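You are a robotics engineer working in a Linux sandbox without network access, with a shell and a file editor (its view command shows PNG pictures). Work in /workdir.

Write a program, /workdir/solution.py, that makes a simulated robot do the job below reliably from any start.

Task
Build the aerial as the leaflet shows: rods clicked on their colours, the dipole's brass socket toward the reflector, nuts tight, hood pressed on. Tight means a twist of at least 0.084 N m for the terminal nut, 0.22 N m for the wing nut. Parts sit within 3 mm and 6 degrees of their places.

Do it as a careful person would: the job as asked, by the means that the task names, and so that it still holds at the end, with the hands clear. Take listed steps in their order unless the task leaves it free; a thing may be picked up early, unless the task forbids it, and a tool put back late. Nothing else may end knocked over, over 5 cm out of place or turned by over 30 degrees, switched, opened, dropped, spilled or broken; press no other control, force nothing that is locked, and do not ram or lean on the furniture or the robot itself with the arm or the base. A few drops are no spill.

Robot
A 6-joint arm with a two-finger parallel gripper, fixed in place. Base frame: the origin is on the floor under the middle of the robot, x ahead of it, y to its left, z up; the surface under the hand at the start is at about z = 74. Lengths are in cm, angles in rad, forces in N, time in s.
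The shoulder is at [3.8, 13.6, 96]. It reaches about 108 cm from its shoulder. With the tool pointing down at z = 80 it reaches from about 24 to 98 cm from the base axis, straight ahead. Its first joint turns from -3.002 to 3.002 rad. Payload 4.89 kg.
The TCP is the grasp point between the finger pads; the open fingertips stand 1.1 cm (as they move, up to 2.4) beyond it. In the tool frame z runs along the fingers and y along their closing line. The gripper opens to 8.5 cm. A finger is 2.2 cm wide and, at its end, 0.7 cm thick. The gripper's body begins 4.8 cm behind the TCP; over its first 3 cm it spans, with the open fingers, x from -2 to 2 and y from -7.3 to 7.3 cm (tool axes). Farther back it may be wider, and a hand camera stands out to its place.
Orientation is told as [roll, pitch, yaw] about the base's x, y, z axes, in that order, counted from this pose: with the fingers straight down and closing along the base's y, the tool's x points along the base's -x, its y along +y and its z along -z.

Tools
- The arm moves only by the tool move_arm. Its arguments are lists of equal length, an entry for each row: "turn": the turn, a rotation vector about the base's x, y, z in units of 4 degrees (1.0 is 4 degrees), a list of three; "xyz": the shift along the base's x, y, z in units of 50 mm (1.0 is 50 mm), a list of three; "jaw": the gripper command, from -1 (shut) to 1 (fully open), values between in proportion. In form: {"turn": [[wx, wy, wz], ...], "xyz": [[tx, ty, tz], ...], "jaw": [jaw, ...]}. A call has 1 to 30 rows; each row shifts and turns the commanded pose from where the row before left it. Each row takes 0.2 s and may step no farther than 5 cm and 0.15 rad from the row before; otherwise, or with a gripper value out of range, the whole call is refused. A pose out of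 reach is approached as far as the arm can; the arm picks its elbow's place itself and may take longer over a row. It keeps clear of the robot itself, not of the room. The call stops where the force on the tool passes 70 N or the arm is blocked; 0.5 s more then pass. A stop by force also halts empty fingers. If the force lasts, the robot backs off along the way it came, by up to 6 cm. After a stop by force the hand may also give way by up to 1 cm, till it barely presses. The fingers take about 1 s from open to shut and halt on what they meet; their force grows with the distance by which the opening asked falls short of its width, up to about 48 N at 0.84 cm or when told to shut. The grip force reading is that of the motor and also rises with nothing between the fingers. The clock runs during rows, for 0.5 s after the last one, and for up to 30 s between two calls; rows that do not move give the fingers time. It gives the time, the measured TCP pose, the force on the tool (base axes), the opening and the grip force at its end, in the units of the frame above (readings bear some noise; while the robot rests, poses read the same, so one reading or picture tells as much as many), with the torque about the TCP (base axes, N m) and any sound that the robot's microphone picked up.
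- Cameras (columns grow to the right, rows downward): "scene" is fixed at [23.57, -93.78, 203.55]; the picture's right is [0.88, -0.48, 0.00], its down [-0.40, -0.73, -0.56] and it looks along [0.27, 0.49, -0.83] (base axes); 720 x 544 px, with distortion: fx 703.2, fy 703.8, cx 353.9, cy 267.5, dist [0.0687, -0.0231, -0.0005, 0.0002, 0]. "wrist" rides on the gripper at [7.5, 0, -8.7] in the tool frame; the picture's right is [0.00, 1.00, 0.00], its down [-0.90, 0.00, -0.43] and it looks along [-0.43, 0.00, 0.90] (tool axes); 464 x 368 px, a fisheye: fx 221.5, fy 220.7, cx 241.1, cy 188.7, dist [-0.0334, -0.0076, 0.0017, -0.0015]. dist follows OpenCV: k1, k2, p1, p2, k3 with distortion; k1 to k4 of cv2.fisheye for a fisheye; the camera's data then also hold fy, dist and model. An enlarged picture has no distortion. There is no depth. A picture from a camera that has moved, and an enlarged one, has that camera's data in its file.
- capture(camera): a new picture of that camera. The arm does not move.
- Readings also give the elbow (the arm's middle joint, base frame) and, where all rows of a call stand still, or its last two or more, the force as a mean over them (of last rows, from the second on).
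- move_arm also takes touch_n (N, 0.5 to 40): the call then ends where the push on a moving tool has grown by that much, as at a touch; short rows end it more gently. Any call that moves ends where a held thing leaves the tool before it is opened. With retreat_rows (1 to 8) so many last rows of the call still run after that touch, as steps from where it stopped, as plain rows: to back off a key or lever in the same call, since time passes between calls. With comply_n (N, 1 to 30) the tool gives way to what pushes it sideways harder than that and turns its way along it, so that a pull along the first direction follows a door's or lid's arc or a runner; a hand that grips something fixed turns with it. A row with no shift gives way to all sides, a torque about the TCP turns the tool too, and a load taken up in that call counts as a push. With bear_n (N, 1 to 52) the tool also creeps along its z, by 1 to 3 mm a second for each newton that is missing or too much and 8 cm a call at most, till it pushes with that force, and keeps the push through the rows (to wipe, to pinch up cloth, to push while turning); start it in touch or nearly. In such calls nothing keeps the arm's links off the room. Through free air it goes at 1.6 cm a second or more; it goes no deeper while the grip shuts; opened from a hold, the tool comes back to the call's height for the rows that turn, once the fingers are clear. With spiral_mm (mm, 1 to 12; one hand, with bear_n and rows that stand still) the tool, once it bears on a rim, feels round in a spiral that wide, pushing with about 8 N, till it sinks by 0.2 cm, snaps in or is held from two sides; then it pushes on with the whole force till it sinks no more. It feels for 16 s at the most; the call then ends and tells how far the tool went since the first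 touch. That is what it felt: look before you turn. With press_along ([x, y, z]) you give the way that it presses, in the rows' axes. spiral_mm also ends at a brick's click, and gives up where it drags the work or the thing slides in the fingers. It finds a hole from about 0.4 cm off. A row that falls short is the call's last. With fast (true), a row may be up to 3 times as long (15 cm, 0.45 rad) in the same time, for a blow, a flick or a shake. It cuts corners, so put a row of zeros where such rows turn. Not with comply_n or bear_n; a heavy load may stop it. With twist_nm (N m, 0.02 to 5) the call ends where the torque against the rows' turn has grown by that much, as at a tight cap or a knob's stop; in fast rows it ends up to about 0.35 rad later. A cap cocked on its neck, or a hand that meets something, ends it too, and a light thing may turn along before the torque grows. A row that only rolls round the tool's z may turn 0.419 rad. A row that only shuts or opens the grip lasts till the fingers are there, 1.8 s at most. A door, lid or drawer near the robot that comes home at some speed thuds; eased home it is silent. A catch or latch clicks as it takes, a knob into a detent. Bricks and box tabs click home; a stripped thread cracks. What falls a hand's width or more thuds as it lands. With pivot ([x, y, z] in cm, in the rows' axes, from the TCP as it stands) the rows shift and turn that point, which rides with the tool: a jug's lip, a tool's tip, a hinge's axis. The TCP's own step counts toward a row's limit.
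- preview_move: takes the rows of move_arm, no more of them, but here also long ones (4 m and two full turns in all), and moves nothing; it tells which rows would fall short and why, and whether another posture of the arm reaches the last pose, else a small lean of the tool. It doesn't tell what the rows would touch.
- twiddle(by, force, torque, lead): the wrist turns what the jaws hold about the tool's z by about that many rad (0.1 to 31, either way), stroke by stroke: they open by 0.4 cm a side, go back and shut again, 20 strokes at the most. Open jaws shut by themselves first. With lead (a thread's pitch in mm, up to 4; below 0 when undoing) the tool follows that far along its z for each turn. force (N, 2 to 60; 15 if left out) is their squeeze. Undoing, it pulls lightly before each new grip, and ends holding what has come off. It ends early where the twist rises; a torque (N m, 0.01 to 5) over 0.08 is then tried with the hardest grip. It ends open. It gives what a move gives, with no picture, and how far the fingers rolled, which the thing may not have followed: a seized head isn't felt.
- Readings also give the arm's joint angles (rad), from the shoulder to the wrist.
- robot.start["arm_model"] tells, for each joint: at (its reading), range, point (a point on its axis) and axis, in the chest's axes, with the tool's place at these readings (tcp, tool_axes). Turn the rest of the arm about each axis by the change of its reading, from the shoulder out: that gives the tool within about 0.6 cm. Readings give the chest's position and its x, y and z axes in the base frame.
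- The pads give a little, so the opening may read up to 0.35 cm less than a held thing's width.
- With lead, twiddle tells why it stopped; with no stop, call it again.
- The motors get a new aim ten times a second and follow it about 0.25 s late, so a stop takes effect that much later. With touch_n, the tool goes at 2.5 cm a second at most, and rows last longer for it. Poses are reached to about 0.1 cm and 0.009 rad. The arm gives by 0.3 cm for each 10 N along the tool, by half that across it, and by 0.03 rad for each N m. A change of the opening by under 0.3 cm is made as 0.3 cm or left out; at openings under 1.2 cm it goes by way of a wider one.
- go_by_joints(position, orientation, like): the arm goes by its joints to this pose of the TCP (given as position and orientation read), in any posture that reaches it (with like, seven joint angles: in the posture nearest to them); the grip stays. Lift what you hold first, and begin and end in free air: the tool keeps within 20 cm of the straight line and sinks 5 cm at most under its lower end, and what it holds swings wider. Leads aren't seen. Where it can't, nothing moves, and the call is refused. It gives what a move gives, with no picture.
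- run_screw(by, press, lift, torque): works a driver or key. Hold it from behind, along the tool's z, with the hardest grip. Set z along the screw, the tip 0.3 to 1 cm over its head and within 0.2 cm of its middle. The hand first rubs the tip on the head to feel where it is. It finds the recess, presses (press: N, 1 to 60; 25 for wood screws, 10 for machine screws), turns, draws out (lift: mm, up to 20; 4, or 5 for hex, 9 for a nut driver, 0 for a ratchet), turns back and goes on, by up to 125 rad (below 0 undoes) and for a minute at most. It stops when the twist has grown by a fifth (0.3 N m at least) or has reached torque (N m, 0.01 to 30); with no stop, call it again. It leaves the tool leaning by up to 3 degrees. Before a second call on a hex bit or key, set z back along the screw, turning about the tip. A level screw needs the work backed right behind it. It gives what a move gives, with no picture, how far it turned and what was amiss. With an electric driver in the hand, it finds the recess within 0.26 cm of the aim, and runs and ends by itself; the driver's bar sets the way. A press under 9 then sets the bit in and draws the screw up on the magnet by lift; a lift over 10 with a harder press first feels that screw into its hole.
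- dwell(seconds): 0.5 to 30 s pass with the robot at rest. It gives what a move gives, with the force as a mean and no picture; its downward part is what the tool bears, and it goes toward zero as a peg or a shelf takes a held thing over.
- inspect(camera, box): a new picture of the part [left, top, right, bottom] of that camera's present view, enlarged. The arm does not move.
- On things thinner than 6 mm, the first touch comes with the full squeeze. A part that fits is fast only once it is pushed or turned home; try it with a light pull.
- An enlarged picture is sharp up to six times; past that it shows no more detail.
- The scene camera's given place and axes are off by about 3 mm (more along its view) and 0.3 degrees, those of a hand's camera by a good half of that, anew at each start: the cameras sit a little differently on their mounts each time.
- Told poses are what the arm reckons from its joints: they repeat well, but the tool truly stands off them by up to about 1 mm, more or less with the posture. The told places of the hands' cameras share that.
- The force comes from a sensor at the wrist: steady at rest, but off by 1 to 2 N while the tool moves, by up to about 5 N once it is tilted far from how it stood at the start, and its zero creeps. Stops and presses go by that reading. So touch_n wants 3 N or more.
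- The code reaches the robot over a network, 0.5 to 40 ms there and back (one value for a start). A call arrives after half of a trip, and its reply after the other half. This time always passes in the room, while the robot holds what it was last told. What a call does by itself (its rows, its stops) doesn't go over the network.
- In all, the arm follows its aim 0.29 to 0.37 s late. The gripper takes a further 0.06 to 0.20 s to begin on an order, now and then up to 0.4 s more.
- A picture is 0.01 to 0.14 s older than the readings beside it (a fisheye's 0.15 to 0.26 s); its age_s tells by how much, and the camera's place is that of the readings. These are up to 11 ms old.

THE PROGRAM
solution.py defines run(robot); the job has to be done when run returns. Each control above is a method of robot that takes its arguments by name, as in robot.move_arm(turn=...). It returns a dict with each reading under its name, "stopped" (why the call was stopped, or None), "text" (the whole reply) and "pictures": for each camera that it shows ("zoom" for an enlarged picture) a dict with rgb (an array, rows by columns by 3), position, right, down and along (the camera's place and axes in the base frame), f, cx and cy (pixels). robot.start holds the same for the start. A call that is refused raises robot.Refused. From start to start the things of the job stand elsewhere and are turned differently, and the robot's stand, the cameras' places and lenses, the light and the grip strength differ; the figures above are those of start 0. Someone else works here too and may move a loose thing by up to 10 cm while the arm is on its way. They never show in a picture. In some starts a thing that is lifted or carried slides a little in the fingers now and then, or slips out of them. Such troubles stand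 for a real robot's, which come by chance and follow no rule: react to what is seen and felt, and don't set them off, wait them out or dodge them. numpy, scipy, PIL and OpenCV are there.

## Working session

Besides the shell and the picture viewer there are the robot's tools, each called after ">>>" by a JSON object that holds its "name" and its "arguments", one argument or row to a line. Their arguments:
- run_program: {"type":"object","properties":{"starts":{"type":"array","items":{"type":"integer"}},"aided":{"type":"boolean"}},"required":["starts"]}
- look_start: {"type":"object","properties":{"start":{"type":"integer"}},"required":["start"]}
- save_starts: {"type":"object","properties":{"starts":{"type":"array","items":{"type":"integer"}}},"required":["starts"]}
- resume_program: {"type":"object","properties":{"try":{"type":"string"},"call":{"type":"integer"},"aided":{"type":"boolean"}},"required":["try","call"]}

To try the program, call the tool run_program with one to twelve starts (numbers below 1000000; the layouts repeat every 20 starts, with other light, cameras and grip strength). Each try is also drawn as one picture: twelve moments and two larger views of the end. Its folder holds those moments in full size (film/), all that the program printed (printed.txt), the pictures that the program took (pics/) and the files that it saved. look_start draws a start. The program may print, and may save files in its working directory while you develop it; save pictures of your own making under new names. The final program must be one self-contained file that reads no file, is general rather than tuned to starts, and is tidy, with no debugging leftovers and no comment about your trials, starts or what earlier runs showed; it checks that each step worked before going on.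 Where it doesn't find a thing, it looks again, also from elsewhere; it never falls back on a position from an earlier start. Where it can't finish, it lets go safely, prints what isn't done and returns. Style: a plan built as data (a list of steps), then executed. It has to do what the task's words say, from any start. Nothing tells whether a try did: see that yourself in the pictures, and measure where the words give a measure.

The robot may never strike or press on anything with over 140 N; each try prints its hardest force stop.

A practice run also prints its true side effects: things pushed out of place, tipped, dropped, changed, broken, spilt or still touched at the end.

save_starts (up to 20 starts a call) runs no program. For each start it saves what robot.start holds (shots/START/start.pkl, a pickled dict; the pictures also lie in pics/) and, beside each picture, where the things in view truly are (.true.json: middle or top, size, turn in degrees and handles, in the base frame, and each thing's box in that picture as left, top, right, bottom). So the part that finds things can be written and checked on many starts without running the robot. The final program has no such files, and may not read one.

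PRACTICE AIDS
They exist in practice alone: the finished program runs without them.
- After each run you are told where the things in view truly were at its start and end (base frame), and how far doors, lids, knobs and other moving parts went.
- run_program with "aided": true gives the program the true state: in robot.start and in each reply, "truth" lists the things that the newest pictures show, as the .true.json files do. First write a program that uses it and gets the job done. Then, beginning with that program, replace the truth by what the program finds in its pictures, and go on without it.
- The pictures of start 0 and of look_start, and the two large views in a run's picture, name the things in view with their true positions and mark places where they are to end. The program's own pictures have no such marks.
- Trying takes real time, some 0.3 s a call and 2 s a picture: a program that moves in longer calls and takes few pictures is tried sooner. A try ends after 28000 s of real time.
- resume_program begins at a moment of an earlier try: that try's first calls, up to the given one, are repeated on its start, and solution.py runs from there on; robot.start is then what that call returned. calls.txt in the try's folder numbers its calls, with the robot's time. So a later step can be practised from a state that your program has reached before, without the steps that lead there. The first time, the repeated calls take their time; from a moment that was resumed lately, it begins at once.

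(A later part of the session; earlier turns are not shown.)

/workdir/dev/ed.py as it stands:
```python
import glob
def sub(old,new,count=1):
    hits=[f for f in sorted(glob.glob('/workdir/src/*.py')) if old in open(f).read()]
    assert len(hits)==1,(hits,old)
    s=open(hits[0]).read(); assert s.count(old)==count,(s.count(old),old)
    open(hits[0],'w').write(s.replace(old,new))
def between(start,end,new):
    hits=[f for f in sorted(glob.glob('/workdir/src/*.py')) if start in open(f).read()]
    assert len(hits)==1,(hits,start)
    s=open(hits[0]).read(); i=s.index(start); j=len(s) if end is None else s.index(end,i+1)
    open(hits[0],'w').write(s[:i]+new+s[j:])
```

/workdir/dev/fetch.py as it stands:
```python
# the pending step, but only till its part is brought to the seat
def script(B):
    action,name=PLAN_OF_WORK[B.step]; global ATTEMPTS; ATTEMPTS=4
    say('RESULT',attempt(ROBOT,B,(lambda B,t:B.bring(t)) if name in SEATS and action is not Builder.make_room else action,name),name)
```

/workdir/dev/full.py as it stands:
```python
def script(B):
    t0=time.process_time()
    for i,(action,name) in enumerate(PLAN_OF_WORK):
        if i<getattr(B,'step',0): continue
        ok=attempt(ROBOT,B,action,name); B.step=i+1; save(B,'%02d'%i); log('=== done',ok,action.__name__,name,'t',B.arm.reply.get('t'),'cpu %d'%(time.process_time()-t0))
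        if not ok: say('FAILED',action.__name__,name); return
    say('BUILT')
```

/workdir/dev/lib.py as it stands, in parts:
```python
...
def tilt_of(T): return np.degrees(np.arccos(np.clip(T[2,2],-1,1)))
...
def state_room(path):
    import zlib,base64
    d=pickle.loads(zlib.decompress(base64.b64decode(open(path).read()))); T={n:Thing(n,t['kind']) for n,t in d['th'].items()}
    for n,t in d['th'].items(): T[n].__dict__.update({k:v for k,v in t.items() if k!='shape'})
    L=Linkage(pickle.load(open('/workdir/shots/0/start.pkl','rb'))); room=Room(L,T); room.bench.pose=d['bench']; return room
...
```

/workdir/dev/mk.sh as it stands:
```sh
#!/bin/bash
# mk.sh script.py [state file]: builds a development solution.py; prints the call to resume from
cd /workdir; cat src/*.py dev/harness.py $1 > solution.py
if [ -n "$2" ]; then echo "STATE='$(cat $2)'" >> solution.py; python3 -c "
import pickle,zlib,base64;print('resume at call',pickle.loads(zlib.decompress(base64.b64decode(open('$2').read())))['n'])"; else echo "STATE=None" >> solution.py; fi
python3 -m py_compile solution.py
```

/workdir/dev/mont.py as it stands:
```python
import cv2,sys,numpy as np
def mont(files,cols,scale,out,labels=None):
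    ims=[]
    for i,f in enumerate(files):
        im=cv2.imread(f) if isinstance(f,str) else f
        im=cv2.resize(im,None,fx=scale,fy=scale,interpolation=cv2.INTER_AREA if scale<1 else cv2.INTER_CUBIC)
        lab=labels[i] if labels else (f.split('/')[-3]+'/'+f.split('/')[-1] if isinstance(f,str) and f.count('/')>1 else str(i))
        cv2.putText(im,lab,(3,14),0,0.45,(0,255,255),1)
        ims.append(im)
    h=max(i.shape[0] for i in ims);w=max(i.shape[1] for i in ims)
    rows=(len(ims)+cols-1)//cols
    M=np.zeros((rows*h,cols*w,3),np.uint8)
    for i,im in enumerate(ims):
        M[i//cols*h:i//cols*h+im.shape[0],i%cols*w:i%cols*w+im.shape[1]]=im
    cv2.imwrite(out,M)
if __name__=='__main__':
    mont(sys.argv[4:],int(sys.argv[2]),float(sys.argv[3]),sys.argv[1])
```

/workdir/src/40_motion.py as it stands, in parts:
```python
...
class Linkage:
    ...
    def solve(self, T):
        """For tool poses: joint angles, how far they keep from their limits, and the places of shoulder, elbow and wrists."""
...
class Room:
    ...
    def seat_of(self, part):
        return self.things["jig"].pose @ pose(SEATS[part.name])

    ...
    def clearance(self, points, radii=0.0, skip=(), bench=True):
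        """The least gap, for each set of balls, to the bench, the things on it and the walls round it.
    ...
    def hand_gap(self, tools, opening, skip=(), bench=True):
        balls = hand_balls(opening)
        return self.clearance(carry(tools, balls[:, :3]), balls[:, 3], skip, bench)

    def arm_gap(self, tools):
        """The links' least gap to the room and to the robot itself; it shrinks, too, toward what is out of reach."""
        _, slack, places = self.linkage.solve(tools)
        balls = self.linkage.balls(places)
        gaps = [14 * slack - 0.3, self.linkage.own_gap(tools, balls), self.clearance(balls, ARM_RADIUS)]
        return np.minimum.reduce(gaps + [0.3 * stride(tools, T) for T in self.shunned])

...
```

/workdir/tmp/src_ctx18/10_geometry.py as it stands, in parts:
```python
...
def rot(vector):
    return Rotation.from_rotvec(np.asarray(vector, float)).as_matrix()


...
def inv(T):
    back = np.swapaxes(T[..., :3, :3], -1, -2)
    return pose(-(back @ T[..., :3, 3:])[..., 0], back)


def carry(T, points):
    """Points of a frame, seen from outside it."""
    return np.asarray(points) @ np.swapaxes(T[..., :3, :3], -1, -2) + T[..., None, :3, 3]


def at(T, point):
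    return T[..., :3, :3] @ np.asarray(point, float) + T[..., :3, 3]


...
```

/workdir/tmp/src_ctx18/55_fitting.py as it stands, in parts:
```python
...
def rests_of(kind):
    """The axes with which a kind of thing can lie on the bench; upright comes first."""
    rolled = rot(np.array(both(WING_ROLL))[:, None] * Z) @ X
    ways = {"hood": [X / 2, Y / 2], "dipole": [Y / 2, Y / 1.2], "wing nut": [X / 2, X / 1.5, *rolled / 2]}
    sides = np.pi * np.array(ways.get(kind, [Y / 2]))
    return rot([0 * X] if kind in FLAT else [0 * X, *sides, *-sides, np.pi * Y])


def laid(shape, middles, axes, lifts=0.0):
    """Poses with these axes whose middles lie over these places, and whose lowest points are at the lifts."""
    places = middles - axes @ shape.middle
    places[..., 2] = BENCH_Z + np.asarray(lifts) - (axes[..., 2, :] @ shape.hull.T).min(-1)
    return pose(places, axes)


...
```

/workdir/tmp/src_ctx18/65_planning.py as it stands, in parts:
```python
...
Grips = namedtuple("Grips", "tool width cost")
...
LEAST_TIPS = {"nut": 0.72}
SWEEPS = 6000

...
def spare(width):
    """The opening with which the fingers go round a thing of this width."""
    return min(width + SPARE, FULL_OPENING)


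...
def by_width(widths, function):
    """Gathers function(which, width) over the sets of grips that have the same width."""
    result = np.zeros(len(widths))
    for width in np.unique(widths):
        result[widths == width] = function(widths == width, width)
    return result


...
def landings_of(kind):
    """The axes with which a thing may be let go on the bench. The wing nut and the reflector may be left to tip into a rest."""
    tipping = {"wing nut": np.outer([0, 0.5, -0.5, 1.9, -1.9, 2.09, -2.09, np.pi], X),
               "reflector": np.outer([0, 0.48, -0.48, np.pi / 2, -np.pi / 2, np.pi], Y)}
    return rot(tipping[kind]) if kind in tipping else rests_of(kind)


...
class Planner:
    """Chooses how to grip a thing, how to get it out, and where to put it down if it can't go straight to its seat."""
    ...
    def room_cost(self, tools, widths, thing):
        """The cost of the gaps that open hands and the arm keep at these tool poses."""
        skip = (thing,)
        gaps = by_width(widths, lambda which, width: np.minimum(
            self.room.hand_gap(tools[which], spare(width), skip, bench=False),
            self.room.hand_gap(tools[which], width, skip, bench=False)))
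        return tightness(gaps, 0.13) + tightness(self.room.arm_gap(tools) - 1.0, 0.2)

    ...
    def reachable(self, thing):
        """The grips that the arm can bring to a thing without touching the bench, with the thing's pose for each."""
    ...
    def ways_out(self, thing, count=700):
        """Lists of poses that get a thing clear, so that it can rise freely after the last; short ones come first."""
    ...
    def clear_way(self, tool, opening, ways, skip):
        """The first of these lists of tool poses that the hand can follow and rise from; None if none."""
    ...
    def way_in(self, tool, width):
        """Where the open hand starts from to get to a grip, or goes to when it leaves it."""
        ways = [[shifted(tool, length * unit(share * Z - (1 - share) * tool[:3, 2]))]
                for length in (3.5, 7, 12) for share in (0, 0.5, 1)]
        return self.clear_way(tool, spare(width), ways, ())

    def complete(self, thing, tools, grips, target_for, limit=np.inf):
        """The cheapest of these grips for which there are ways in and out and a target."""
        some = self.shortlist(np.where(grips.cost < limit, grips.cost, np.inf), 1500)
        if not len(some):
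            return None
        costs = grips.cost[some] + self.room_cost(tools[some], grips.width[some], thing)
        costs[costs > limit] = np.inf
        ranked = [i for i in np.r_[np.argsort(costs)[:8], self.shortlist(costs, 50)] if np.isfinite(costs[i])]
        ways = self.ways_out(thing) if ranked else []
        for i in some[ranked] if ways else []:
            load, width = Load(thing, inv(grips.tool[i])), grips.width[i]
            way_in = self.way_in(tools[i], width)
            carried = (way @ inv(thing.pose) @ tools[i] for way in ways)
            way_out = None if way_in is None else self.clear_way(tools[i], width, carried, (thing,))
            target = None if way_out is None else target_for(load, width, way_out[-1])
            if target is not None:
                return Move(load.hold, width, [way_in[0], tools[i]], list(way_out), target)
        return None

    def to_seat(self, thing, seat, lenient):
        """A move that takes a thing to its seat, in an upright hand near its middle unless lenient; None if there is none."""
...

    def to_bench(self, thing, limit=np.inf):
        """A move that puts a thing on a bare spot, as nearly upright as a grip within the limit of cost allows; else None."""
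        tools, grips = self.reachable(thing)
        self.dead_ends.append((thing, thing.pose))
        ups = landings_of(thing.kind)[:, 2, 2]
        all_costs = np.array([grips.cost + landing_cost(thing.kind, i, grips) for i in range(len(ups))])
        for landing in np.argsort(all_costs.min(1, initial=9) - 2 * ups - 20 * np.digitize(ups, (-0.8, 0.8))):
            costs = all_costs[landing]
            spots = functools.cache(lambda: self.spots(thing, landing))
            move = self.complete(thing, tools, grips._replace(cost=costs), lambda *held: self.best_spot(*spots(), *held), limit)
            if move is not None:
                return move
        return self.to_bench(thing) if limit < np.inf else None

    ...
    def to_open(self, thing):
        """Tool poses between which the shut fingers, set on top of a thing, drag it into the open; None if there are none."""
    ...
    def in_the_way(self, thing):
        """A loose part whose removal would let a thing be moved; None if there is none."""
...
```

View /workdir/runs/105_start130/film.png

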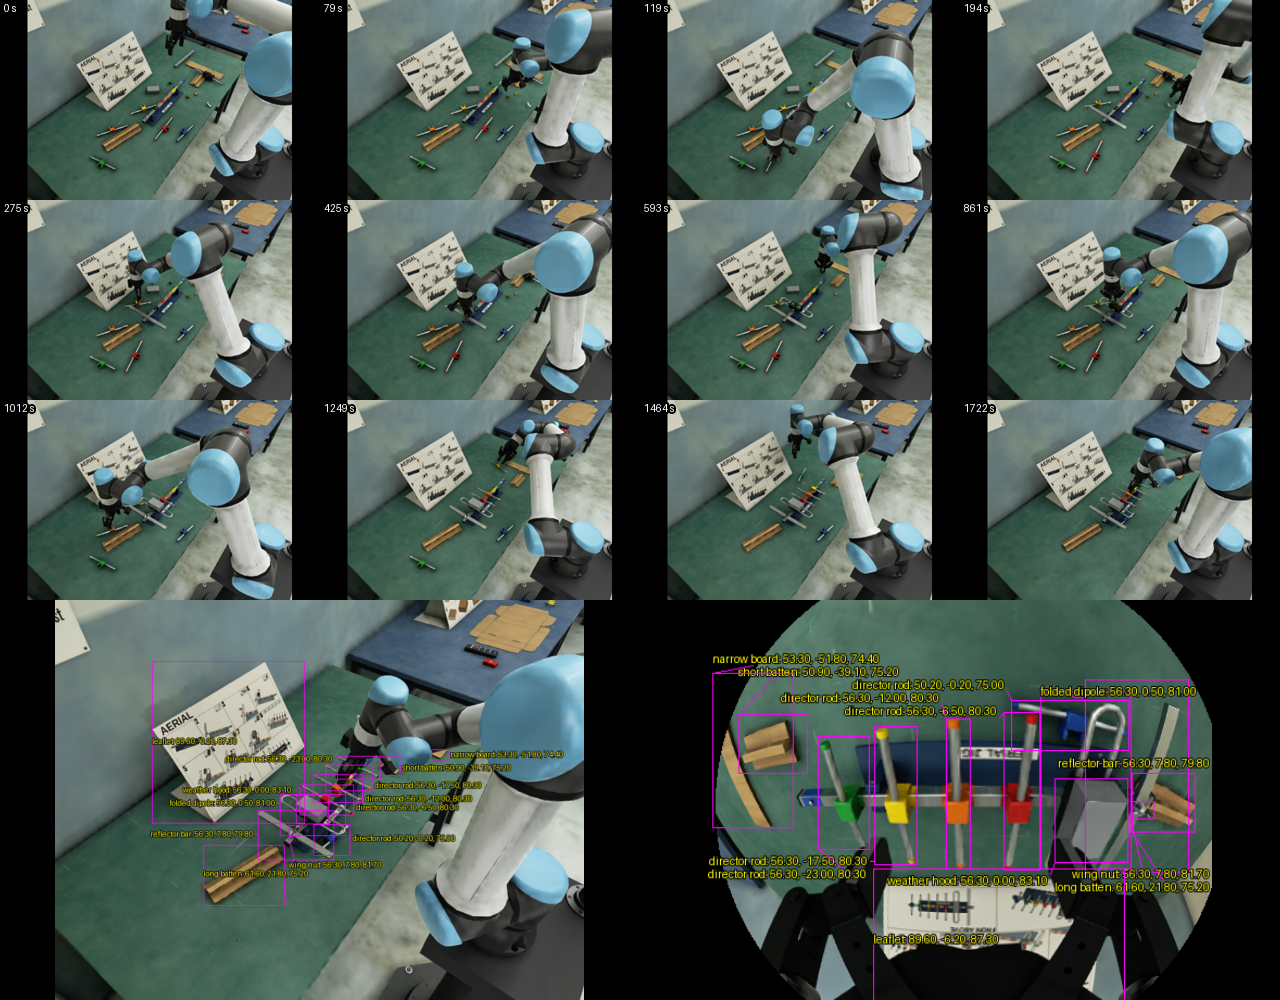

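```bash
cd /workdir; sed -n 205,235p runs/105_start130/log.txt | cut -c1-260; sed -n 46,98p src/65_planning.py; sed -n 155,191p src/20_shapes.py; grep -n "def state_of" -A8 dev/lib.py; cat dev/t98.py | head -50
```

```text
 914 study green rod True [51.7 37.9 75.5] tilt 0 lift 0.01 
 914 pick green rod w2.00 lean 0/0 hold [-0.00 -0.00 2.52] out [-0.0 0.0 3.0] to [56.4 -23.0 80.0] tilt 0
 920   gripped 1.99
 922   in_hand green rod near [0.02 0.04 0.00][0.0 -0.0 0.0] 0.42 far [0.47 0.05 0.19][-0.0 6.3 -0.0] 0.50 
 924     move_arm {'touch_n': 5} 9 p [56.43 -23.02 83.67] F [0.6 -0.6 0.5] M [0.07 0.08 0.04] op 1.99 stopped in row 7: touch 
 926     move_arm {'bear_n': 8, 'spiral_mm': 4, 'press_along': [0, 0, -1]} 10 p [56.33 -23.09 83.67] F [1.6 0.4 0.6] M [0.01 0.09 0.01] op 1.99 stopped in row 10: it sank and bears again, or is held from two sides the tool went since the first touch: [-0.09, -
 929     move_arm {'touch_n': 5} 6 p [56.40 -23.10 83.67] F [1.2 -0.3 0.1] M [0.03 0.13 0.04] op 1.99 stopped in row 4: touch 
 931     move_arm {'bear_n': 8, 'spiral_mm': 4, 'press_along': [0, 0, -1]} 10 p [56.33 -23.04 83.67] F [1.8 0.0 0.3] M [-0.03 0.12 0.04] op 1.99 stopped in row 10: it sank and bears again, or is held from two sides the tool went since the first touch: [-0.08, 
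 934     move_arm {'touch_n': 5} 6 p [56.39 -23.05 83.67] F [1.1 -0.3 -0.1] M [0.05 0.12 0.02] op 1.99 stopped in row 4: touch 
 936     move_arm {'bear_n': 8, 'spiral_mm': 4, 'press_along': [0, 0, -1]} 10 p [56.48 -23.12 83.69] F [0.2 0.6 -0.1] M [0.08 0.12 0.03] op 1.99 stopped in row 10: it sank and bears again, or is held from two sides the tool went since the first touch: [0.08, -
 939     move_arm {'touch_n': 5} 6 p [56.44 -23.11 83.67] F [0.2 -0.1 -0.4] M [0.04 0.06 0.05] op 1.99 stopped in row 4: touch 
 941     move_arm {'bear_n': 8, 'spiral_mm': 4, 'press_along': [0, 0, -1]} 10 p [56.33 -23.11 83.69] F [1.4 0.2 -0.1] M [0.11 0.08 0.03] op 1.99 stopped in row 10: it sank and bears again, or is held from two sides the tool went since the first touch: [-0.1, -
 943 SETBACK the green rod does not go onto its seat op [1.99, 1.99, 1.99, 1.99]
 946     move_arm {'touch_n': 3} 21 p [72.40 -28.05 78.76] F [0.6 -0.1 -0.5] M [0.02 0.04 0.03] op 1.99 stopped in row 12: touch 
 957 study green rod True [72.6 -28.0 75.5] tilt 0 lift 0.00 
 957 pick green rod w2.00 lean 0/0 hold [0.00 0.00 2.52] out [0.0 0.0 3.0] to [56.4 -23.0 80.0] tilt 0
 963   gripped 1.99
 965   in_hand green rod near [-0.00 0.07 0.00][-0.0 0.0 -0.0] 0.35 far [0.15 0.07 -0.13][0.0 4.0 -0.0] 0.49 
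 967     move_arm {'touch_n': 5} 9 p [56.38 -23.07 82.95] F [0.5 -0.1 0.2] M [0.04 0.11 0.04] op 1.99 stopped in row 9: touch 
 968   brought green rod [0.01 0.02 0.10]
 974     move_arm {'touch_n': 3} 12 p [56.40 -23.01 84.35] F [0.4 -0.2 0.3] M [0.04 0.04 0.04] op 0.0 stopped in row 7: touch 
 978     move_arm {} 2 p [56.38 -23.03 84.23] F [-3.4 2.7 16.8] M [0.13 0.12 0.03] op 0.0  heard: snap
 979 === done True click_on green rod t 1498.1 cpu 111
 979 === done True make_room blue rod t 1498.1 cpu 111
 988 study blue rod True [37.5 0.8 75.0] tilt 89 lift 0.00 
 988 pick blue rod w2.52 lean 5/5 hold [1.06 0.00 1.86] out [0.0 -0.0 3.0] to [52.0 28.9 75.0] tilt 89
 994   gripped 2.55
 995     move_arm {} 15 p [45.20 7.52 86.59] F [0.6 -0.3 -1.0] M [0.07 0.08 0.02] op 1.65 stopped in row 5: the held thing left the tool 
 996 SETBACK the blue rod slipped out of the fingers op [2.55, 2.55, 1.65, 1.65]
1017 identify missing []
1026 study blue rod True [50.4 -0.2 75.0] tilt 89 lift 0.00 
def pinch_grips(shape, pinch):
    """Grips on a pinch from all round its axis. Dear are those that cover little of it, leave no margin or lie off the middle."""
    width = 2 * pinch.half[1]
    patch = np.array([(x, 0, z) for x in spread(pinch.half[0], 0.2 if pinch.half[0] > 0.3 else 0.1) for z in spread(pinch.half[2], 0.1)])
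    body = carry(inv(pinch.frame), np.concatenate([shape.outline, shape.skin[:, :3]]))
    beside = body[np.abs(np.abs(body[:, 1]) - width / 2 - 1.0) < 0.92]
    tools, covers, costs = [], [], []
    for axes in rot(np.radians(np.arange(0, 360, 5.0))[:, None] * Y):
        (x, _, z), (bx, _, bz) = (patch @ axes).T, (beside @ axes).T
        skew_x, _, skew_z = np.abs(pinch.skew * axes[0])
        sides = np.linspace(-1, 1, 11 if pinch.cost > 0.7 else 31) * (x.max() + 0.9)
        ends = z.min() + skew_z + np.arange(0.2, min(np.ptp(z) + 0.9, 3), 0.2 if x.max() > 2 else 0.1)
        side, end = np.array(list(itertools.product(sides, ends))).T[..., None]
        inside = np.minimum(PAD - skew_x - np.abs(x - side), end - skew_z - z)
        depth, covered = inside.max(-1), np.clip(inside / 0.45, 0, 1)
        leeway = np.maximum(np.abs(bx - side) - PAD, bz - end).min(-1, initial=1)
        free = (leeway > 0.2) & (depth > 0.19)
        middles = carry(pinch.frame, covered @ patch / np.maximum(covered.sum(-1, keepdims=True), 1e-6))[free]
        tools.append((pinch.frame @ pose(np.c_[side, 0 * side, end - fingertip(width)] @ axes.T, axes))[free])
        covers.append(covered.sum(-1)[free])
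        risk = sum(0.1 / (np.minimum(margin[free], 0.6) - 0.12) - 0.2 for margin in (depth, leeway))
        costs.append(0.08 * np.linalg.norm(middles - shape.middle, axis=-1) + risk)
    tools, covers, costs = map(np.concatenate, (tools, covers, costs))
    shares = np.minimum(covers / np.minimum(covers.max(), 110), 1)
    keep = shares > 0.025
    tools = np.concatenate([tools[keep], tools[keep] @ pose(axes=rot(np.pi * Z))])
    return Grips(tools, np.full(len(tools), width), np.tile(pinch.cost + costs[keep] - 0.6 * np.log(shares[keep]), 2))


@functools.cache
def grips_of(kind):
    """All grips on a kind of thing, with the tool's pose in the thing's frame."""
    return Grips(*map(np.concatenate, zip(*(pinch_grips(SHAPES[kind], pinch) for pinch in pinches_of(kind)))))


def rough_grips(thing):
    """Tool poses that shut on a small thing or an end of it from any side, leaving it to turn as it will; and these grips."""
    body = carry(thing.pose, thing.shape.outline) - thing.middle()
    choices = itertools.product(spread(np.pi, np.pi / 12), spread(1.25, 0.12), spread(thing.shape.radius, 0.25), (0.2, 0.45))
    yaw, lean, side, lift = np.array(list(choices)).T
    axes = rot(yaw[:, None] * Z) @ TOOL_DOWN @ rot(lean[:, None] * Y)
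    depths = (body[:, 2].min() + lift + PAD * np.abs(axes[:, 2, 0]) - side * axes[:, 2, 0]) / axes[:, 2, 2]
    x, y, z = np.moveaxis(body @ axes, -1, 0)
    inside = np.minimum(PAD - np.abs(x - side[:, None]), np.minimum(depths[:, None] - z, z + 3 - depths[:, None]))
    low, high = y.min(1, where=inside > -0.2, initial=9), y.max(1, where=inside > -0.2, initial=-9)
    widths = np.ceil(4 * (high - low)) / 4
    tools = pose(thing.middle(), axes) @ pose(np.c_[side, (high + low) / 2, depths - fingertip(1.0)])
    costs = 0.7 * np.abs(side) + 0.1 * widths + 0.4 * np.maximum(-depths, 0) + 4 * tightness(inside.max(1) - 0.3, 0.1) + lean_cost(tools)
    keep = np.isfinite(costs)
    keep[keep] = headroom(tools[keep], widths[keep]) > 0
    return tools[keep], Grips(inv(thing.pose) @ tools[keep], widths[keep], costs[keep])


        return np.array([np.maximum(normals @ d, 0) * areas * ~self.hides(places, self.middle + 40 * d, self.skin_solid)
                         for d in DIRECTIONS], np.float32)


def saddle(colour, length):
    """The two legs with which a part straddles the boom."""
    return [box(colour, both(length / 2), (s * 0.78, s * 1.26), (-1.2, 0), 0.12) for s in both(1)]


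def rod_shape(colour, length):
    ends = [tube(c, (0, s * a, 1.2), (0, s * b, 1.2), r) for s in both(1)
            for c, a, b, r in (("metal", 1.25, length / 2 - 0.5, 0.3), (colour, length / 2 - 0.5, length / 2, 0.36))]
    return Shape([box(colour, both(1.0), both(1.26), (0, 1.8), 0.15)] + saddle(colour, 2.0) + ends, spacing=0.45)


def dipole_shape():
    bend = [(1.5 * np.cos(a), 9.05 + 1.5 * np.sin(a)) for a in np.linspace(0, np.pi, 7)]
    path = [(1.5, 3.7)] + bend + [(-1.5, 3.7)]
    loops = [tube("metal", (a[0], s * a[1], 0.9), (b[0], s * b[1], 0.9), 0.3) for s in both(1) for a, b in zip(path, path[1:])]
    return Shape([box("black", both(2.1), both(3.7), (0, 1.6), 0.15), box("black", both(1.87), both(3.47), (1.4, 2.0), 0.08),
                  tube("brass", (-2.1, 0, 1.0), (-3.1, 0, 1.0), 0.45)] + saddle("black", 3.0) + loops
                 + [tube("metal", (0, y, 2.0), (0, y, 3.05), 0.2) for y in both(2.1)], spacing=0.7)


def jig_shape():
    bands = [box(colour, (x - 1.5, x + 1.5), both(0.76), (4.49, 6.01), 0.1) for colour, x in STATIONS.items()]
    borders = [stripe((x + end, 0.76 * n[1], 5.25 + 0.76 * n[2]), np.cross(X, n), 0.62, n)
               for x in STATIONS.values() for end in both(1.5) for n in (Y, Z, -Y)]
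    pips = [tube("metal", (x, 0, 6), (x, 0, 6.38), 0.3) for x in STATIONS.values()]
    posts = [box("navy", (x - 0.75, x + 0.75), both(1.72), (0.6, 5.45), 0.12) for x in (-4.4, 20.25)]
    caps = [box("black", xs, both(0.77), (4.48, 6.02), 0.08) for xs in ((-11.05, -10.7), (30.4, 30.75))]
    screws = [tube("metal", (x, y, 0.6), (x, y, 0.75), 0.3) for x in (-4.4, 20.25) for y in both(2.7)]
    return Shape([box("navy", (-7.45, 23.95), both(3.5), (0, 0.6), 0.1), box("metal", (-10.7, 30.4), both(0.75), (4.5, 6), 0.1),
                  box("metal", (3.5, 12.5), (-2.85, -1.45), (0.6, 0.61)), tube("metal", (STUD_X, 0, 6), (STUD_X, 0, 7.8), 0.3)]
                 + bands + pips + posts + caps + screws, borders, spacing=0.8)


86:def state_of(path):
87-    import zlib,base64
88-    return pickle.loads(zlib.decompress(base64.b64decode(open(path).read())))
89-def replay(run,state):
90-    """offline Eyes of a saved state, and a function that gives the views of a range of calls"""
91-    d=state_of(run+'/state_%s.txt'%state if '/' not in state else state); room=state_room(run+'/state_%s.txt'%state if '/' not in state else state)
92-    E=Eyes.__new__(Eyes); E.__dict__.update(d['e'],room=room); D=zooms(run)
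93-    def views(a,b=None,opening=8.53):
94-        out=[]
# Monte Carlo: a fallen nut in random places of recorded rooms; which resort reaches it.  t98.py seed count
exec(open('/workdir/dev/lib.py').read())
np.set_printoptions(precision=1,suppress=True,linewidth=200)
dice=np.random.default_rng(int(sys.argv[1]))
states=sorted(f for p in('091','092','082','081','080') for f in glob.glob('runs/%s_*/state_06.txt'%p))
def fallen(room,t):
    jig=room.things['jig']
    while True:
        p=at(jig.pose,(dice.normal(0,14),dice.normal(0,11),0))
        if room.inland(p)<3: continue
        axes=rot(dice.uniform(-np.pi,np.pi)*Z)@rests_of(t.kind)[1]
        def rest(p):
            for lift in (0,.62,.82):
                T=laid(t.shape,p.copy(),axes,lift)
                if room.clearance(carry(T,t.shape.outline),0.0,(t,),bench=False)>-.03 and (lift==0 or room.clearance(at(T,t.shape.middle)[None]-.66*Z,0.,(t,),bench=False)<.06): return T,lift
        r=rest(p)
        if r is None: continue
        way=np.cross(axes[:,2],Z)*dice.choice([-1,1])
        for _ in range(int(dice.exponential(8)/.2)):
            n=rest(p+.2*way)
            if n is None or n[1]>r[1]: break
            p,r=p+.2*way,n
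        if room.inland(p)>2: return r
if __name__=='__main__':
  out=[]
  for k in range(int(sys.argv[2])):
    f=dice.choice(states); room=state_room(f); t=room.things['first nut']; t.pose,lift=fallen(room,t); P=Planner(room); t0=time.time(); how='NONE'
    if P.to_bench(t) is not None: how='grip'
    elif P.in_the_way(t) is not None: how='hindrance'
    elif P.anyhow(t) is not None: how='snatch'
    elif P.to_open(t) is not None: how='drag'
    else:
        for rod in [x for x in room.others(t) if x.kind.endswith('rod')]:
            m=P.by_the_end(rod)
            if m and P.sweep(t,rod,m) is not None: how='rake'; break
    print(how,f[5:18],carry(inv(room.things['jig'].pose),t.middle()),'lift',lift,'%.0fs'%(time.time()-t0),flush=True)
    out.append((how,f,t.pose)); pickle.dump(out,open('tmp/mc%s.pkl'%sys.argv[1],'wb'))
```

```bash
cd /workdir; grep -n "def state_room" -A10 dev/lib.py; cat > dev/t103.py <<'E'
exec(open('/workdir/dev/lib.py').read())
np.set_printoptions(precision=2,suppress=True,linewidth=220)
room=state_room('runs/105_start130/state_19.txt'); t=room.things['blue rod']; P=Planner(room); J=room.things['jig'].pose
print(inv(J)@t.pose, carry(inv(J),room.linkage.base))
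tools,g=P.reachable(t); ok=np.isfinite(g.cost); print(len(ok),ok.sum())
skip=(t,)
hg=by_width(g.width,lambda which,width: np.minimum(room.hand_gap(tools[which],spare(width),skip,bench=False),room.hand_gap(tools[which],width,skip,bench=False)))
ag=room.arm_gap(tools)
print('hand ok',(hg>.13).sum(),'& reach',((hg>.13)&ok).sum(),'& arm',((hg>.13)&ok&(ag>1.2)).sum())
for i in np.argsort(-hg)[:12]:
    T=inv(J)@tools[i]; print('hg %.2f ag %.2f cost %.2f w %.2f'%(hg[i],ag[i],g.cost[i],g.width[i]),T[:3,3],'z',T[:3,2],'x',T[:3,0],room.linkage.solve(tools[i])[1])
print('ways',len(P.ways_out(t)))
E
timeout 600 python3 dev/t103.py
```

```text
78:def state_room(path):
79-    import zlib,base64
80-    d=pickle.loads(zlib.decompress(base64.b64decode(open(path).read()))); T={n:Thing(n,t['kind']) for n,t in d['th'].items()}
81-    for n,t in d['th'].items(): T[n].__dict__.update({k:v for k,v in t.items() if k!='shape'})
82-    L=Linkage(pickle.load(open('/workdir/shots/0/start.pkl','rb'))); room=Room(L,T); room.bench.pose=d['bench']; return room
83-def zooms(run):
84-    F=sorted(glob.glob(run+'/pics/*zoom.png'),key=lambda f:int(f.split('/')[-1].split('_')[0]))
85-    return dict(zip([int(l.split()[0]) for l in open(run+'/calls.txt') if l.split()[-1]=='inspect'][-len(F):],F))
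86-def state_of(path):
87-    import zlib,base64
88-    return pickle.loads(zlib.decompress(base64.b64decode(open(path).read())))
[[ 0.    0.99 -0.11  0.27]
 [ 0.   -0.11 -0.99 -5.86]
 [-1.    0.   -0.    0.99]
 [ 0.    0.    0.    1.  ]] [[  0.06 -50.44  21.97]]
28039 23857
hand ok 49 & reach 28 & arm 28
hg 0.38 ag -7.10 cost inf w 2.52 [-0.01 -8.32  3.41] z [ 0.1   0.9  -0.42] x [0.05 0.42 0.91] -0.3842083468747708
hg 0.36 ag -7.10 cost inf w 2.52 [ 0.   -8.23  3.37] z [ 0.1   0.9  -0.42] x [0.05 0.42 0.91] -0.37873712791859226
hg 0.35 ag -7.10 cost inf w 2.52 [ 0.01 -8.14  3.33] z [ 0.1   0.9  -0.42] x [0.05 0.42 0.91] -0.37331776422659235
hg 0.34 ag -7.10 cost inf w 2.52 [ 0.02 -8.05  3.28] z [ 0.1   0.9  -0.42] x [0.05 0.42 0.91] -0.3679492271428293
hg 0.34 ag -7.10 cost inf w 2.52 [ 0.03 -7.96  3.24] z [ 0.1   0.9  -0.42] x [0.05 0.42 0.91] -0.3626305158024925
hg 0.33 ag -7.10 cost inf w 2.52 [ 0.04 -7.87  3.2 ] z [ 0.1   0.9  -0.42] x [0.05 0.42 0.91] -0.3573606561590976
hg 0.29 ag -7.10 cost inf w 2.52 [ 0.05 -7.78  3.16] z [ 0.1   0.9  -0.42] x [0.05 0.42 0.91] -0.35213870005395975
hg 0.27 ag -7.10 cost inf w 2.52 [ 0.06 -7.69  3.11] z [ 0.1   0.9  -0.42] x [0.05 0.42 0.91] -0.3469637243257404
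hg 0.25 ag -7.10 cost inf w 2.52 [ 0.07 -7.6   3.07] z [ 0.1   0.9  -0.42] x [0.05 0.42 0.91] -0.3418348299579579
hg 0.24 ag -7.10 cost inf w 2.52 [ 0.08 -7.51  3.03] z [ 0.1   0.9  -0.42] x [0.05 0.42 0.91] -0.3367511412625239
hg 0.24 ag -7.10 cost inf w 2.52 [ 0.09 -7.42  2.99] z [ 0.1   0.9  -0.42] x [0.05 0.42 0.91] -0.33171180509743614
hg 0.22 ag -7.10 cost inf w 2.52 [ 0.03 -7.99  3.41] z [ 0.1   0.9  -0.42] x [0.05 0.42 0.91] -0.3630330436943554
ways 14
```

```bash
cd /workdir; cat >> dev/t103.py <<'E'
print('---')
good=np.flatnonzero((hg>.13)&ok&(ag>1.2))
ways=P.ways_out(t)
for w in ways: print([ (inv(J)@x)[:3,3] for x in w])
for i in good[np.argsort(-hg[good])][:28]:
    T=inv(J)@tools[i]; wi=P.way_in(tools[i],g.width[i])
    wo=P.clear_way(tools[i],g.width[i],(way@inv(t.pose)@tools[i] for way in ways),(t,))
    print('hg %.2f ag %.2f cost %.2f w %.2f'%(hg[i],ag[i],g.cost[i],g.width[i]),T[:3,3],'z',T[:3,2],'x',T[:3,0],wi is not None,wo is not None)
E
timeout 600 python3 dev/t103.py | sed -n '/---/,$p'
```

```text
---
[array([ 0.27, -5.86,  2.74]), array([  2.79, -12.24,   2.74])]
[array([ 0.27, -5.86,  1.82]), array([ -2.48, -12.81,   1.81])]
[array([ 0.27, -5.86,  2.34]), array([  4.61, -11.98,   2.34])]
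[array([ 0.27, -5.86,  1.76]), array([  5.26, -11.57,   1.76])]
[array([ 0.27, -5.86,  2.7 ]), array([  5.99, -10.84,   2.7 ])]
[array([ 0.27, -5.86,  2.56]), array([  4.96, -12.02,   2.55])]
[array([ 0.27, -5.86,  2.66]), array([  0.67, -13.78,   2.65])]
[array([ 0.27, -5.86,  1.64]), array([ -2.62, -13.14,   1.63])]
[array([ 0.27, -5.86,  2.78]), array([ -2.75, -13.46,   2.77])]
[array([ 0.27, -5.86,  1.74]), array([  3.98, -13.2 ,   1.73])]
[array([ 0.27, -5.86,  2.24]), array([  1.31, -14.57,   2.23])]
[array([ 0.27, -5.86,  2.17]), array([ -2.59, -14.19,   2.16])]
[array([ 0.27, -5.86,  1.78]), array([ -1.93, -14.44,   1.78])]
[array([ 0.27, -5.86,  2.23]), array([  3.16, -14.43,   2.23])]
hg 0.22 ag 3.00 cost 1.75 w 0.60 [-3.87 -6.61  3.01] z [ 0.09 -0.01 -1.  ] x [-0.99  0.11 -0.09] True False
hg 0.22 ag 3.00 cost 1.75 w 0.60 [-3.87 -6.61  3.01] z [ 0.09 -0.01 -1.  ] x [ 0.99 -0.11  0.09] True False
hg 0.22 ag 3.00 cost 2.49 w 0.60 [-3.89 -6.61  3.21] z [ 0.09 -0.01 -1.  ] x [-0.99  0.11 -0.09] True False
hg 0.22 ag 3.00 cost 2.49 w 0.60 [-3.89 -6.61  3.21] z [ 0.09 -0.01 -1.  ] x [ 0.99 -0.11  0.09] True False
hg 0.21 ag 3.00 cost 3.10 w 0.60 [-3.67 -6.64  3.29] z [ 0.26 -0.03 -0.97] x [-0.96  0.11 -0.26] True True
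hg 0.21 ag 3.00 cost 3.09 w 0.60 [-3.67 -6.64  3.29] z [ 0.26 -0.03 -0.97] x [ 0.96 -0.11  0.26] True True
hg 0.20 ag 3.00 cost 1.63 w 0.60 [-3.85 -6.62  2.81] z [ 0.09 -0.01 -1.  ] x [ 0.99 -0.11  0.09] True False
hg 0.20 ag 3.00 cost 1.62 w 0.60 [-3.85 -6.62  2.81] z [ 0.09 -0.01 -1.  ] x [-0.99  0.11 -0.09] True False
hg 0.19 ag 3.00 cost 2.09 w 0.60 [-3.62 -6.64  3.09] z [ 0.26 -0.03 -0.97] x [-0.96  0.11 -0.26] True True
hg 0.19 ag 3.00 cost 2.08 w 0.60 [-3.62 -6.64  3.09] z [ 0.26 -0.03 -0.97] x [ 0.96 -0.11  0.26] True True
hg 0.19 ag 3.00 cost 1.71 w 0.60 [-3.83 -6.62  2.61] z [ 0.09 -0.01 -1.  ] x [-0.99  0.11 -0.09] True False
hg 0.19 ag 3.00 cost 1.72 w 0.60 [-3.83 -6.62  2.61] z [ 0.09 -0.01 -1.  ] x [ 0.99 -0.11  0.09] True False
hg 0.18 ag 3.00 cost 4.75 w 0.60 [ 7.8  -7.9   2.79] z [-0.34  0.04 -0.94] x [ 0.93 -0.1  -0.34] True True
hg 0.18 ag 3.00 cost 4.67 w 0.60 [ 7.8  -7.9   2.79] z [-0.34  0.04 -0.94] x [-0.93  0.1   0.34] True True
hg 0.18 ag 3.00 cost 1.69 w 0.60 [ 4.42 -7.53  2.87] z [ 0.09 -0.01 -1.  ] x [ 0.99 -0.11  0.09] False False
hg 0.18 ag 3.00 cost 1.66 w 0.60 [ 4.42 -7.53  2.87] z [ 0.09 -0.01 -1.  ] x [-0.99  0.11 -0.09] False False
hg 0.17 ag 3.00 cost 3.51 w 0.60 [-3.25 -6.68  3.28] z [ 0.34 -0.04 -0.94] x [ 0.93 -0.1   0.34] True True
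hg 0.17 ag 3.00 cost 3.52 w 0.60 [-3.25 -6.68  3.28] z [ 0.34 -0.04 -0.94] x [-0.93  0.1  -0.34] True True
hg 0.16 ag 3.00 cost 3.07 w 0.60 [-4.32 -6.57  3.22] z [ 0.  0. -1.] x [-0.99  0.11 -0.  ] True False
hg 0.16 ag 3.00 cost 3.08 w 0.60 [-4.32 -6.57  3.22] z [ 0.  0. -1.] x [ 0.99 -0.11  0.  ] True False
hg 0.16 ag 3.00 cost 1.83 w 0.60 [-4.32 -6.57  3.02] z [ 0.  0. -1.] x [-0.99  0.11 -0.  ] True False
hg 0.16 ag 3.00 cost 1.85 w 0.60 [-4.32 -6.57  3.02] z [ 0.  0. -1.] x [ 0.99 -0.11  0.  ] True False
hg 0.15 ag 3.00 cost 1.65 w 0.60 [-4.32 -6.57  2.82] z [ 0.  0. -1.] x [-0.99  0.11 -0.  ] True False
hg 0.15 ag 3.00 cost 1.66 w 0.60 [-4.32 -6.57  2.82] z [ 0.  0. -1.] x [ 0.99 -0.11  0.  ] True False
hg 0.15 ag 3.00 cost 1.59 w 0.60 [ 3.96 -7.48  2.83] z [ 0.  0. -1.] x [-0.99  0.11 -0.  ] False True
hg 0.15 ag 3.00 cost 1.63 w 0.60 [ 3.96 -7.48  2.83] z [ 0.  0. -1.] x [ 0.99 -0.11  0.  ] False True
hg 0.13 ag 3.00 cost 1.68 w 0.60 [ 3.96 -7.48  2.63] z [ 0.  0. -1.] x [ 0.99 -0.11  0.  ] False True
hg 0.13 ag 3.00 cost 1.64 w 0.60 [ 3.96 -7.48  2.63] z [ 0.  0. -1.] x [-0.99  0.11 -0.  ] False True
```

```bash
cd /workdir; cat > tmp/e1.py <<'E'
exec(open('/workdir/dev/ed.py').read())
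between('''    def to_bench(self, thing, limit=np.inf):''','''        ups = landings_of(thing.kind)[:, 2, 2]
        all_costs''','''    def unhindered(self, thing, tools, grips):
        """Those of these grips for which there is room."""
        batches = np.array_split(np.flatnonzero(np.isfinite(grips.cost)), len(tools) // BATCH + 1)
        keep = [i for some in batches if len(some) for i in some[np.isfinite(self.room_cost(tools[some], grips.width[some], thing))]]
        return tools[keep], Grips(*(column[keep] for column in grips))

    def to_bench(self, thing, limit=np.inf):
        """A move that puts a thing on a bare spot, as nearly upright as a grip within the limit of cost allows; else None.

        If there is none within the limit, every grip is looked into.
        """
        tools, grips = self.reachable(thing) if limit < np.inf else self.unhindered(thing, *self.reachable(thing))
        self.dead_ends.append((thing, thing.pose))
''')
sub('''np.where(grips.cost < limit, grips.cost, np.inf), 1500)''','''np.where(grips.cost < limit, grips.cost, np.inf), BATCH)''')
sub('''SWEEPS = 6000''','''BATCH, SWEEPS = 1500, 6000''')
E
python3 tmp/e1.py; cat > dev/t104.py <<'E'
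exec(open('/workdir/dev/lib.py').read())
np.set_printoptions(precision=2,suppress=True,linewidth=220)
room=state_room('runs/105_start130/state_19.txt'); t=room.things['blue rod']; P=Planner(room); J=room.things['jig'].pose
for k in range(4):
    t0=time.process_time(); m=P.to_bench(t,2.5)
    print('cpu %.1f'%(time.process_time()-t0), m and (m.width,(inv(J)@m.way_in[1])[:3,3],(inv(J)@m.way_in[1])[:3,2],[(inv(J)@w)[:3,3] for w in m.way_out],m.target[:3,3],tilt_of(m.target)))
E
timeout 600 python3 dev/t104.py
```

```text
cpu 23.0 (np.float64(0.6), array([-3.85, -6.62,  2.81]), array([ 0.09, -0.01, -1.  ]), [array([-3.85, -6.62,  3.89]), array([ -4.46, -13.24,   3.89])], array([51.44, 38.08, 75.  ]), np.float64(89.99999999999999))
cpu 20.8 (np.float64(0.6), array([-3.85, -6.62,  2.81]), array([ 0.09, -0.01, -1.  ]), [array([-3.85, -6.62,  4.07]), array([ -4.36, -18.86,   4.06])], array([51.44, 38.08, 75.  ]), np.float64(89.99999999999999))
cpu 21.8 (np.float64(0.6), array([-3.85, -6.62,  2.81]), array([ 0.09, -0.01, -1.  ]), [array([-3.85, -6.62,  3.65]), array([ -4.15, -15.45,   3.65])], array([51.44, 38.08, 75.  ]), np.float64(89.99999999999999))
cpu 23.7 (np.float64(0.6), array([-3.85, -6.62,  2.81]), array([ 0.09, -0.01, -1.  ]), [array([-3.85, -6.62,  4.35]), array([ -4.59, -13.76,   4.35])], array([51.44, 38.08, 75.  ]), np.float64(89.99999999999999))
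```

```bash
cd /workdir; cat dev/at.py; cat dev/part.py; cat > dev/t105.py <<'E'
# Monte Carlo: a fallen part in random places near the aerial in recorded rooms; which resort reaches it.  t105.py seed count
exec(open('/workdir/dev/lib.py').read())
np.set_printoptions(precision=1,suppress=True,linewidth=200)
dice=np.random.default_rng(int(sys.argv[1]))
CASES=[('blue rod',17),('blue rod',17),('green rod',15),('orange rod',11),('hood',8),('balun',5),('red rod',9)]
def fallen(room,t):
    jig=room.things['jig']
    while True:
        p=at(jig.pose,(dice.uniform(-12,32),dice.uniform(-12,12),0)); rests=rests_of(t.kind)
        axes=rot(dice.uniform(-np.pi,np.pi)*Z)@rests[dice.integers(len(rests))]
        T=laid(t.shape,p.copy(),axes,0.)
        if room.clearance(carry(T,t.shape.outline),0.0,(t,),bench=False)>-.03: return T
out=[]
for k in range(int(sys.argv[2])):
    name,step=CASES[k%len(CASES)]
    f=dice.choice(sorted(f for p in('091','092','105','104') for f in glob.glob('runs/%s_*/state_%02d.txt'%(p,step))))
    room=state_room(f); t=room.things[name]; t.pose=fallen(room,t); P=Planner(room); t0=time.time(); how='NONE'
    if P.to_seat(t,room.seat_of(t),False) is not None: how='seat'
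    elif P.to_bench(t,2.5) is not None: how='grip'
    elif P.in_the_way(t) is not None: how='hindrance'
    elif P.to_open(t) is not None: how='drag'
    L=inv(room.things['jig'].pose)@t.pose
    print(how,name,f[5:18],at(L,t.shape.middle),'y',L[:3,1],'tilt %d'%tilt_of(t.pose),'%.0fs'%(time.time()-t0),flush=True)
    out.append((how,f,name,t.pose)); pickle.dump(out,open('tmp/mcr%s.pkl'%sys.argv[1],'wb'))
E
(timeout 2400 python3 dev/t105.py 1 140 > tmp/mcr1.txt 2>&1 &) ; python3 dev/at.py runs/105_start130 990
```

```text
# at.py run call [script]: builds a dev solution that goes on from the end of the recorded study nearest to that call
exec(open('/workdir/dev/lib.py').read())
import zlib,base64,subprocess
run,n='runs/'+sys.argv[1],int(sys.argv[2])
e=[e for e in events(run) if e['what'] in('study','survey') and e['shots'] and e['shots'][0][0]<=n<=e['shots'][-1][0]+1][0]
calls={int(l.split()[0]):l.split()[-1] for l in open(run+'/calls.txt')}; k=e['shots'][-1][0]
while calls[k]!='move_arm': k-=1
d=max((d for d in map(state_of,glob.glob(run+'/state_*.txt')) if d['n']<=k),key=lambda d:(d['n'],d['own']['step']))
for name,t in d['th'].items(): t.update(pose=e['after'][name],built=name in e['built'],missed=[])
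d['a'].update(tool=e['tool'],aim=e['tool'],trust=0,jaw=1.0,load=None,opening=8.53); d['n']=k
open('tmp/state.txt','wb').write(base64.b64encode(zlib.compress(pickle.dumps(d))))
subprocess.run(['dev/mk.sh',sys.argv[3] if len(sys.argv)>3 else 'dev/fetch.py','tmp/state.txt'])
def script(B):
    t0=time.process_time(); first=getattr(B,'step',0)
    for i,(action,name) in enumerate(PLAN_OF_WORK):
        if i<first: continue
        if i>first+1: break
        ok=attempt(ROBOT,B,action,name); B.step=i+1; save(B,'%02d'%i); log('=== done',ok,action.__name__,name,'t',B.arm.reply.get('t'),'cpu %d'%(time.process_time()-t0))
        if not ok: say('FAILED',action.__name__,name); return
    say('PART DONE')Traceback (most recent call last):
  File "/workdir/dev/at.py", line 5, in <module>
    e=[e for e in events(run) if e['what'] in('study','survey') and e['shots'] and e['shots'][0][0]<=n<=e['shots'][-1][0]+1][0]
                  ~~~~~~^^^^^
  File "<string>", line 105, in events
FileNotFoundError: [Errno 2] No such file or directory: 'runs/runs/105_start130/events.pkl'
```

```bash
cd /workdir; python3 dev/at.py 105_start130 1024 dev/full.py; sleep 200; cat tmp/mcr1.txt
```

```text
resume at call 1024
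grip blue rod 092_start1069 [29.8 -8.5  1. ] y [ 0.9 -0.3 -0. ] tilt 89 2s
NONE blue rod 091_start1064 [6.6 7.9 1. ] y [-0.8  0.5  0. ] tilt 89 13s
grip green rod 104_start314/ [2.5 6.9 1.5] y [0.4 0.9 0. ] tilt 0 20s
grip orange rod 092_start1069 [21.  -5.3  1. ] y [-1.   0.1  0. ] tilt 89 2s
grip hood 091_start1061 [30.3  5.4  1.5] y [-0.9  0.5  0. ] tilt 179 2s
NONE balun 105_start163/ [-4.9 11.3  1.3] y [-1.  -0.1  0. ] tilt 89 1s
seat red rod 092_start1065 [15.4  6.6  1.6] y [-0.8 -0.7 -0. ] tilt 0 1s
grip blue rod 105_start125/ [-9.3  3.4  1.6] y [ 0.6 -0.8 -0. ] tilt 0 19s
NONE blue rod 104_start314/ [-0.6  8.2  1.1] y [-0.7  0.7  0. ] tilt 89 17s
seat green rod 104_start130/ [21.1 -8.5  1.5] y [ 0.4 -0.9 -0. ] tilt 0 0s
grip orange rod 104_start315/ [-8.4  8.5  1.5] y [ 0.6 -0.8 -0. ] tilt 0 6s
grip hood 105_start130/ [ 8.8 -5.4  1.4] y [1. 0. 0.] tilt 180 10s
grip balun 105_start130/ [19.7  8.1  1.2] y [-0.2  1.   0. ] tilt 89 1s
seat red rod 092_start1069 [16.1  7.3  1.5] y [ 1.  -0.2 -0. ] tilt 0 1s
seat blue rod 105_start15/s [9.2 9.5 1.5] y [-0.9  0.5  0. ] tilt 0 1s
grip blue rod 104_start206/ [24.4  9.2  1.1] y [-0.5 -0.8 -0. ] tilt 89 2s
grip green rod 091_start1064 [21.8 -6.9  1. ] y [ 0.5 -0.9 -0. ] tilt 89 2s
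grip orange rod 091_start1060 [18.4 -7.7  1. ] y [-0.8  0.6  0. ] tilt 89 1s
NONE hood 104_start130/ [-0.5 -1.9  1.4] y [0.8 0.6 0. ] tilt 0 21s
drag balun 092_start1067 [4.7 5.4 1.2] y [-1.  -0.2 -0. ] tilt 89 4s
grip red rod 091_start1062 [26.2  3.2  1. ] y [ 0.4 -0.9 -0. ] tilt 89 3s
grip blue rod 091_start1064 [11.9 -7.3  1. ] y [ 1. -0.  0.] tilt 89 5s
grip blue rod 091_start1060 [ -0.7 -10.2   1.5] y [-0.  1.  0.] tilt 0 4s
grip green rod 105_start163/ [18.7 -8.9  1.5] y [-0.7  0.7  0. ] tilt 179 2s
grip orange rod 091_start1060 [24.9  5.4  1. ] y [-0.7  0.8  0. ] tilt 89 1s
grip hood 092_start1069 [ 4.2 -9.4  2.1] y [0.3 1.  0. ] tilt 89 1s
grip balun 092_start1065 [22.1  7.   0.7] y [ 0.1 -1.  -0. ] tilt 180 1s
grip red rod 104_start382/ [28.4  4.5  1.1] y [-1. -0. -0.] tilt 89 1s
grip blue rod 104_start206/ [ 9.5 -6.9  1.5] y [0.7 0.7 0. ] tilt 0 17s
grip blue rod 105_start163/ [22.5 -4.9  1. ] y [ 0.1 -1.  -0. ] tilt 89 4s
grip green rod 105_start125/ [-5.4 11.2  1.1] y [-0.8  0.6  0. ] tilt 89 12s
grip orange rod 104_start382/ [25.3 -9.   1. ] y [-0.1 -1.  -0. ] tilt 89 1s
grip hood 104_start382/ [ 5.3 -6.4  3.7] y [-0. -0.  1.] tilt 89 2s
grip balun 104_start206/ [30.9  3.   1.2] y [-0.3 -0.9 -0. ] tilt 89 6s
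grip red rod 104_start206/ [ 10.2 -11.6   0.9] y [-1.  0.  0.] tilt 89 1s
NONE blue rod 105_start403/ [0.6 6.  1.1] y [-0.9  0.4  0. ] tilt 89 10s
grip blue rod 091_start1063 [ 27.8 -11.6   1. ] y [-0.3  0.9 -0. ] tilt 89 1s
```

>>> {"name": "resume_program", "arguments": {
  "try": "105_start130",
  "call": 1024
}}

```text
start 130: the program ran to its end; ended at 1685 s after 77 calls; force stops 0; side effects: none; picture: runs/106_start130/film.png
truly, at the start (base frame, cm): reflector bar middle [70.2, -53.8, 75.0], turned 177.0 degrees; balun board middle [64.3, -26.0, 74.6], turned 159.0 degrees; wing nut middle [35.7, -24.4, 74.7], turned -30.0 degrees; folded dipole middle [47.0, -45.4, 76.8], turned -91.0 degrees; terminal nut middle [46.1, -27.4, 74.6], turned -110.0 degrees; terminal nut middle [48.9, -22.5, 74.6], turned -17.0 degrees; weather hood middle [68.8, -13.8, 75.4], turned 132.0 degrees; director rod middle [46.3, 5.0, 75.0], turned 0.0 degrees; director rod middle [68.7, 22.0, 75.0], turned 146.0 degrees; director rod middle [64.6, 1.0, 75.0], turned 149.0 degrees; director rod middle [58.8, 38.5, 75.0], turned -82.0 degrees; director rod middle [37.4, 0.8, 75.0], turned 170.0 degrees; short batten middle [50.9, -39.1, 75.2], turned -89.0 degrees
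truly, at the end (base frame, cm): reflector bar middle [56.3, 7.8, 79.8], turned -90.0 degrees; wing nut middle [56.3, 7.8, 81.7], turned 80.0 degrees; folded dipole middle [56.3, 0.5, 81.0], turned -90.0 degrees; weather hood middle [56.3, 0.0, 83.1], turned 90.0 degrees; director rod middle [56.3, -6.5, 80.3], turned 90.0 degrees; director rod middle [56.3, -12.0, 80.3], turned 90.0 degrees; director rod middle [56.3, -17.5, 80.3], turned -90.0 degrees; director rod middle [56.3, -23.0, 80.3], turned 90.0 degrees; director rod middle [56.3, -28.5, 80.3], turned 90.0 degrees; short batten middle [50.9, -39.1, 75.2], turned -89.0 degrees; narrow board middle [53.3, -51.8, 74.4], turned -90.0 degrees; leaflet middle [89.6, -6.2, 87.3], turned -90.0 degrees
1101 BUILT
```

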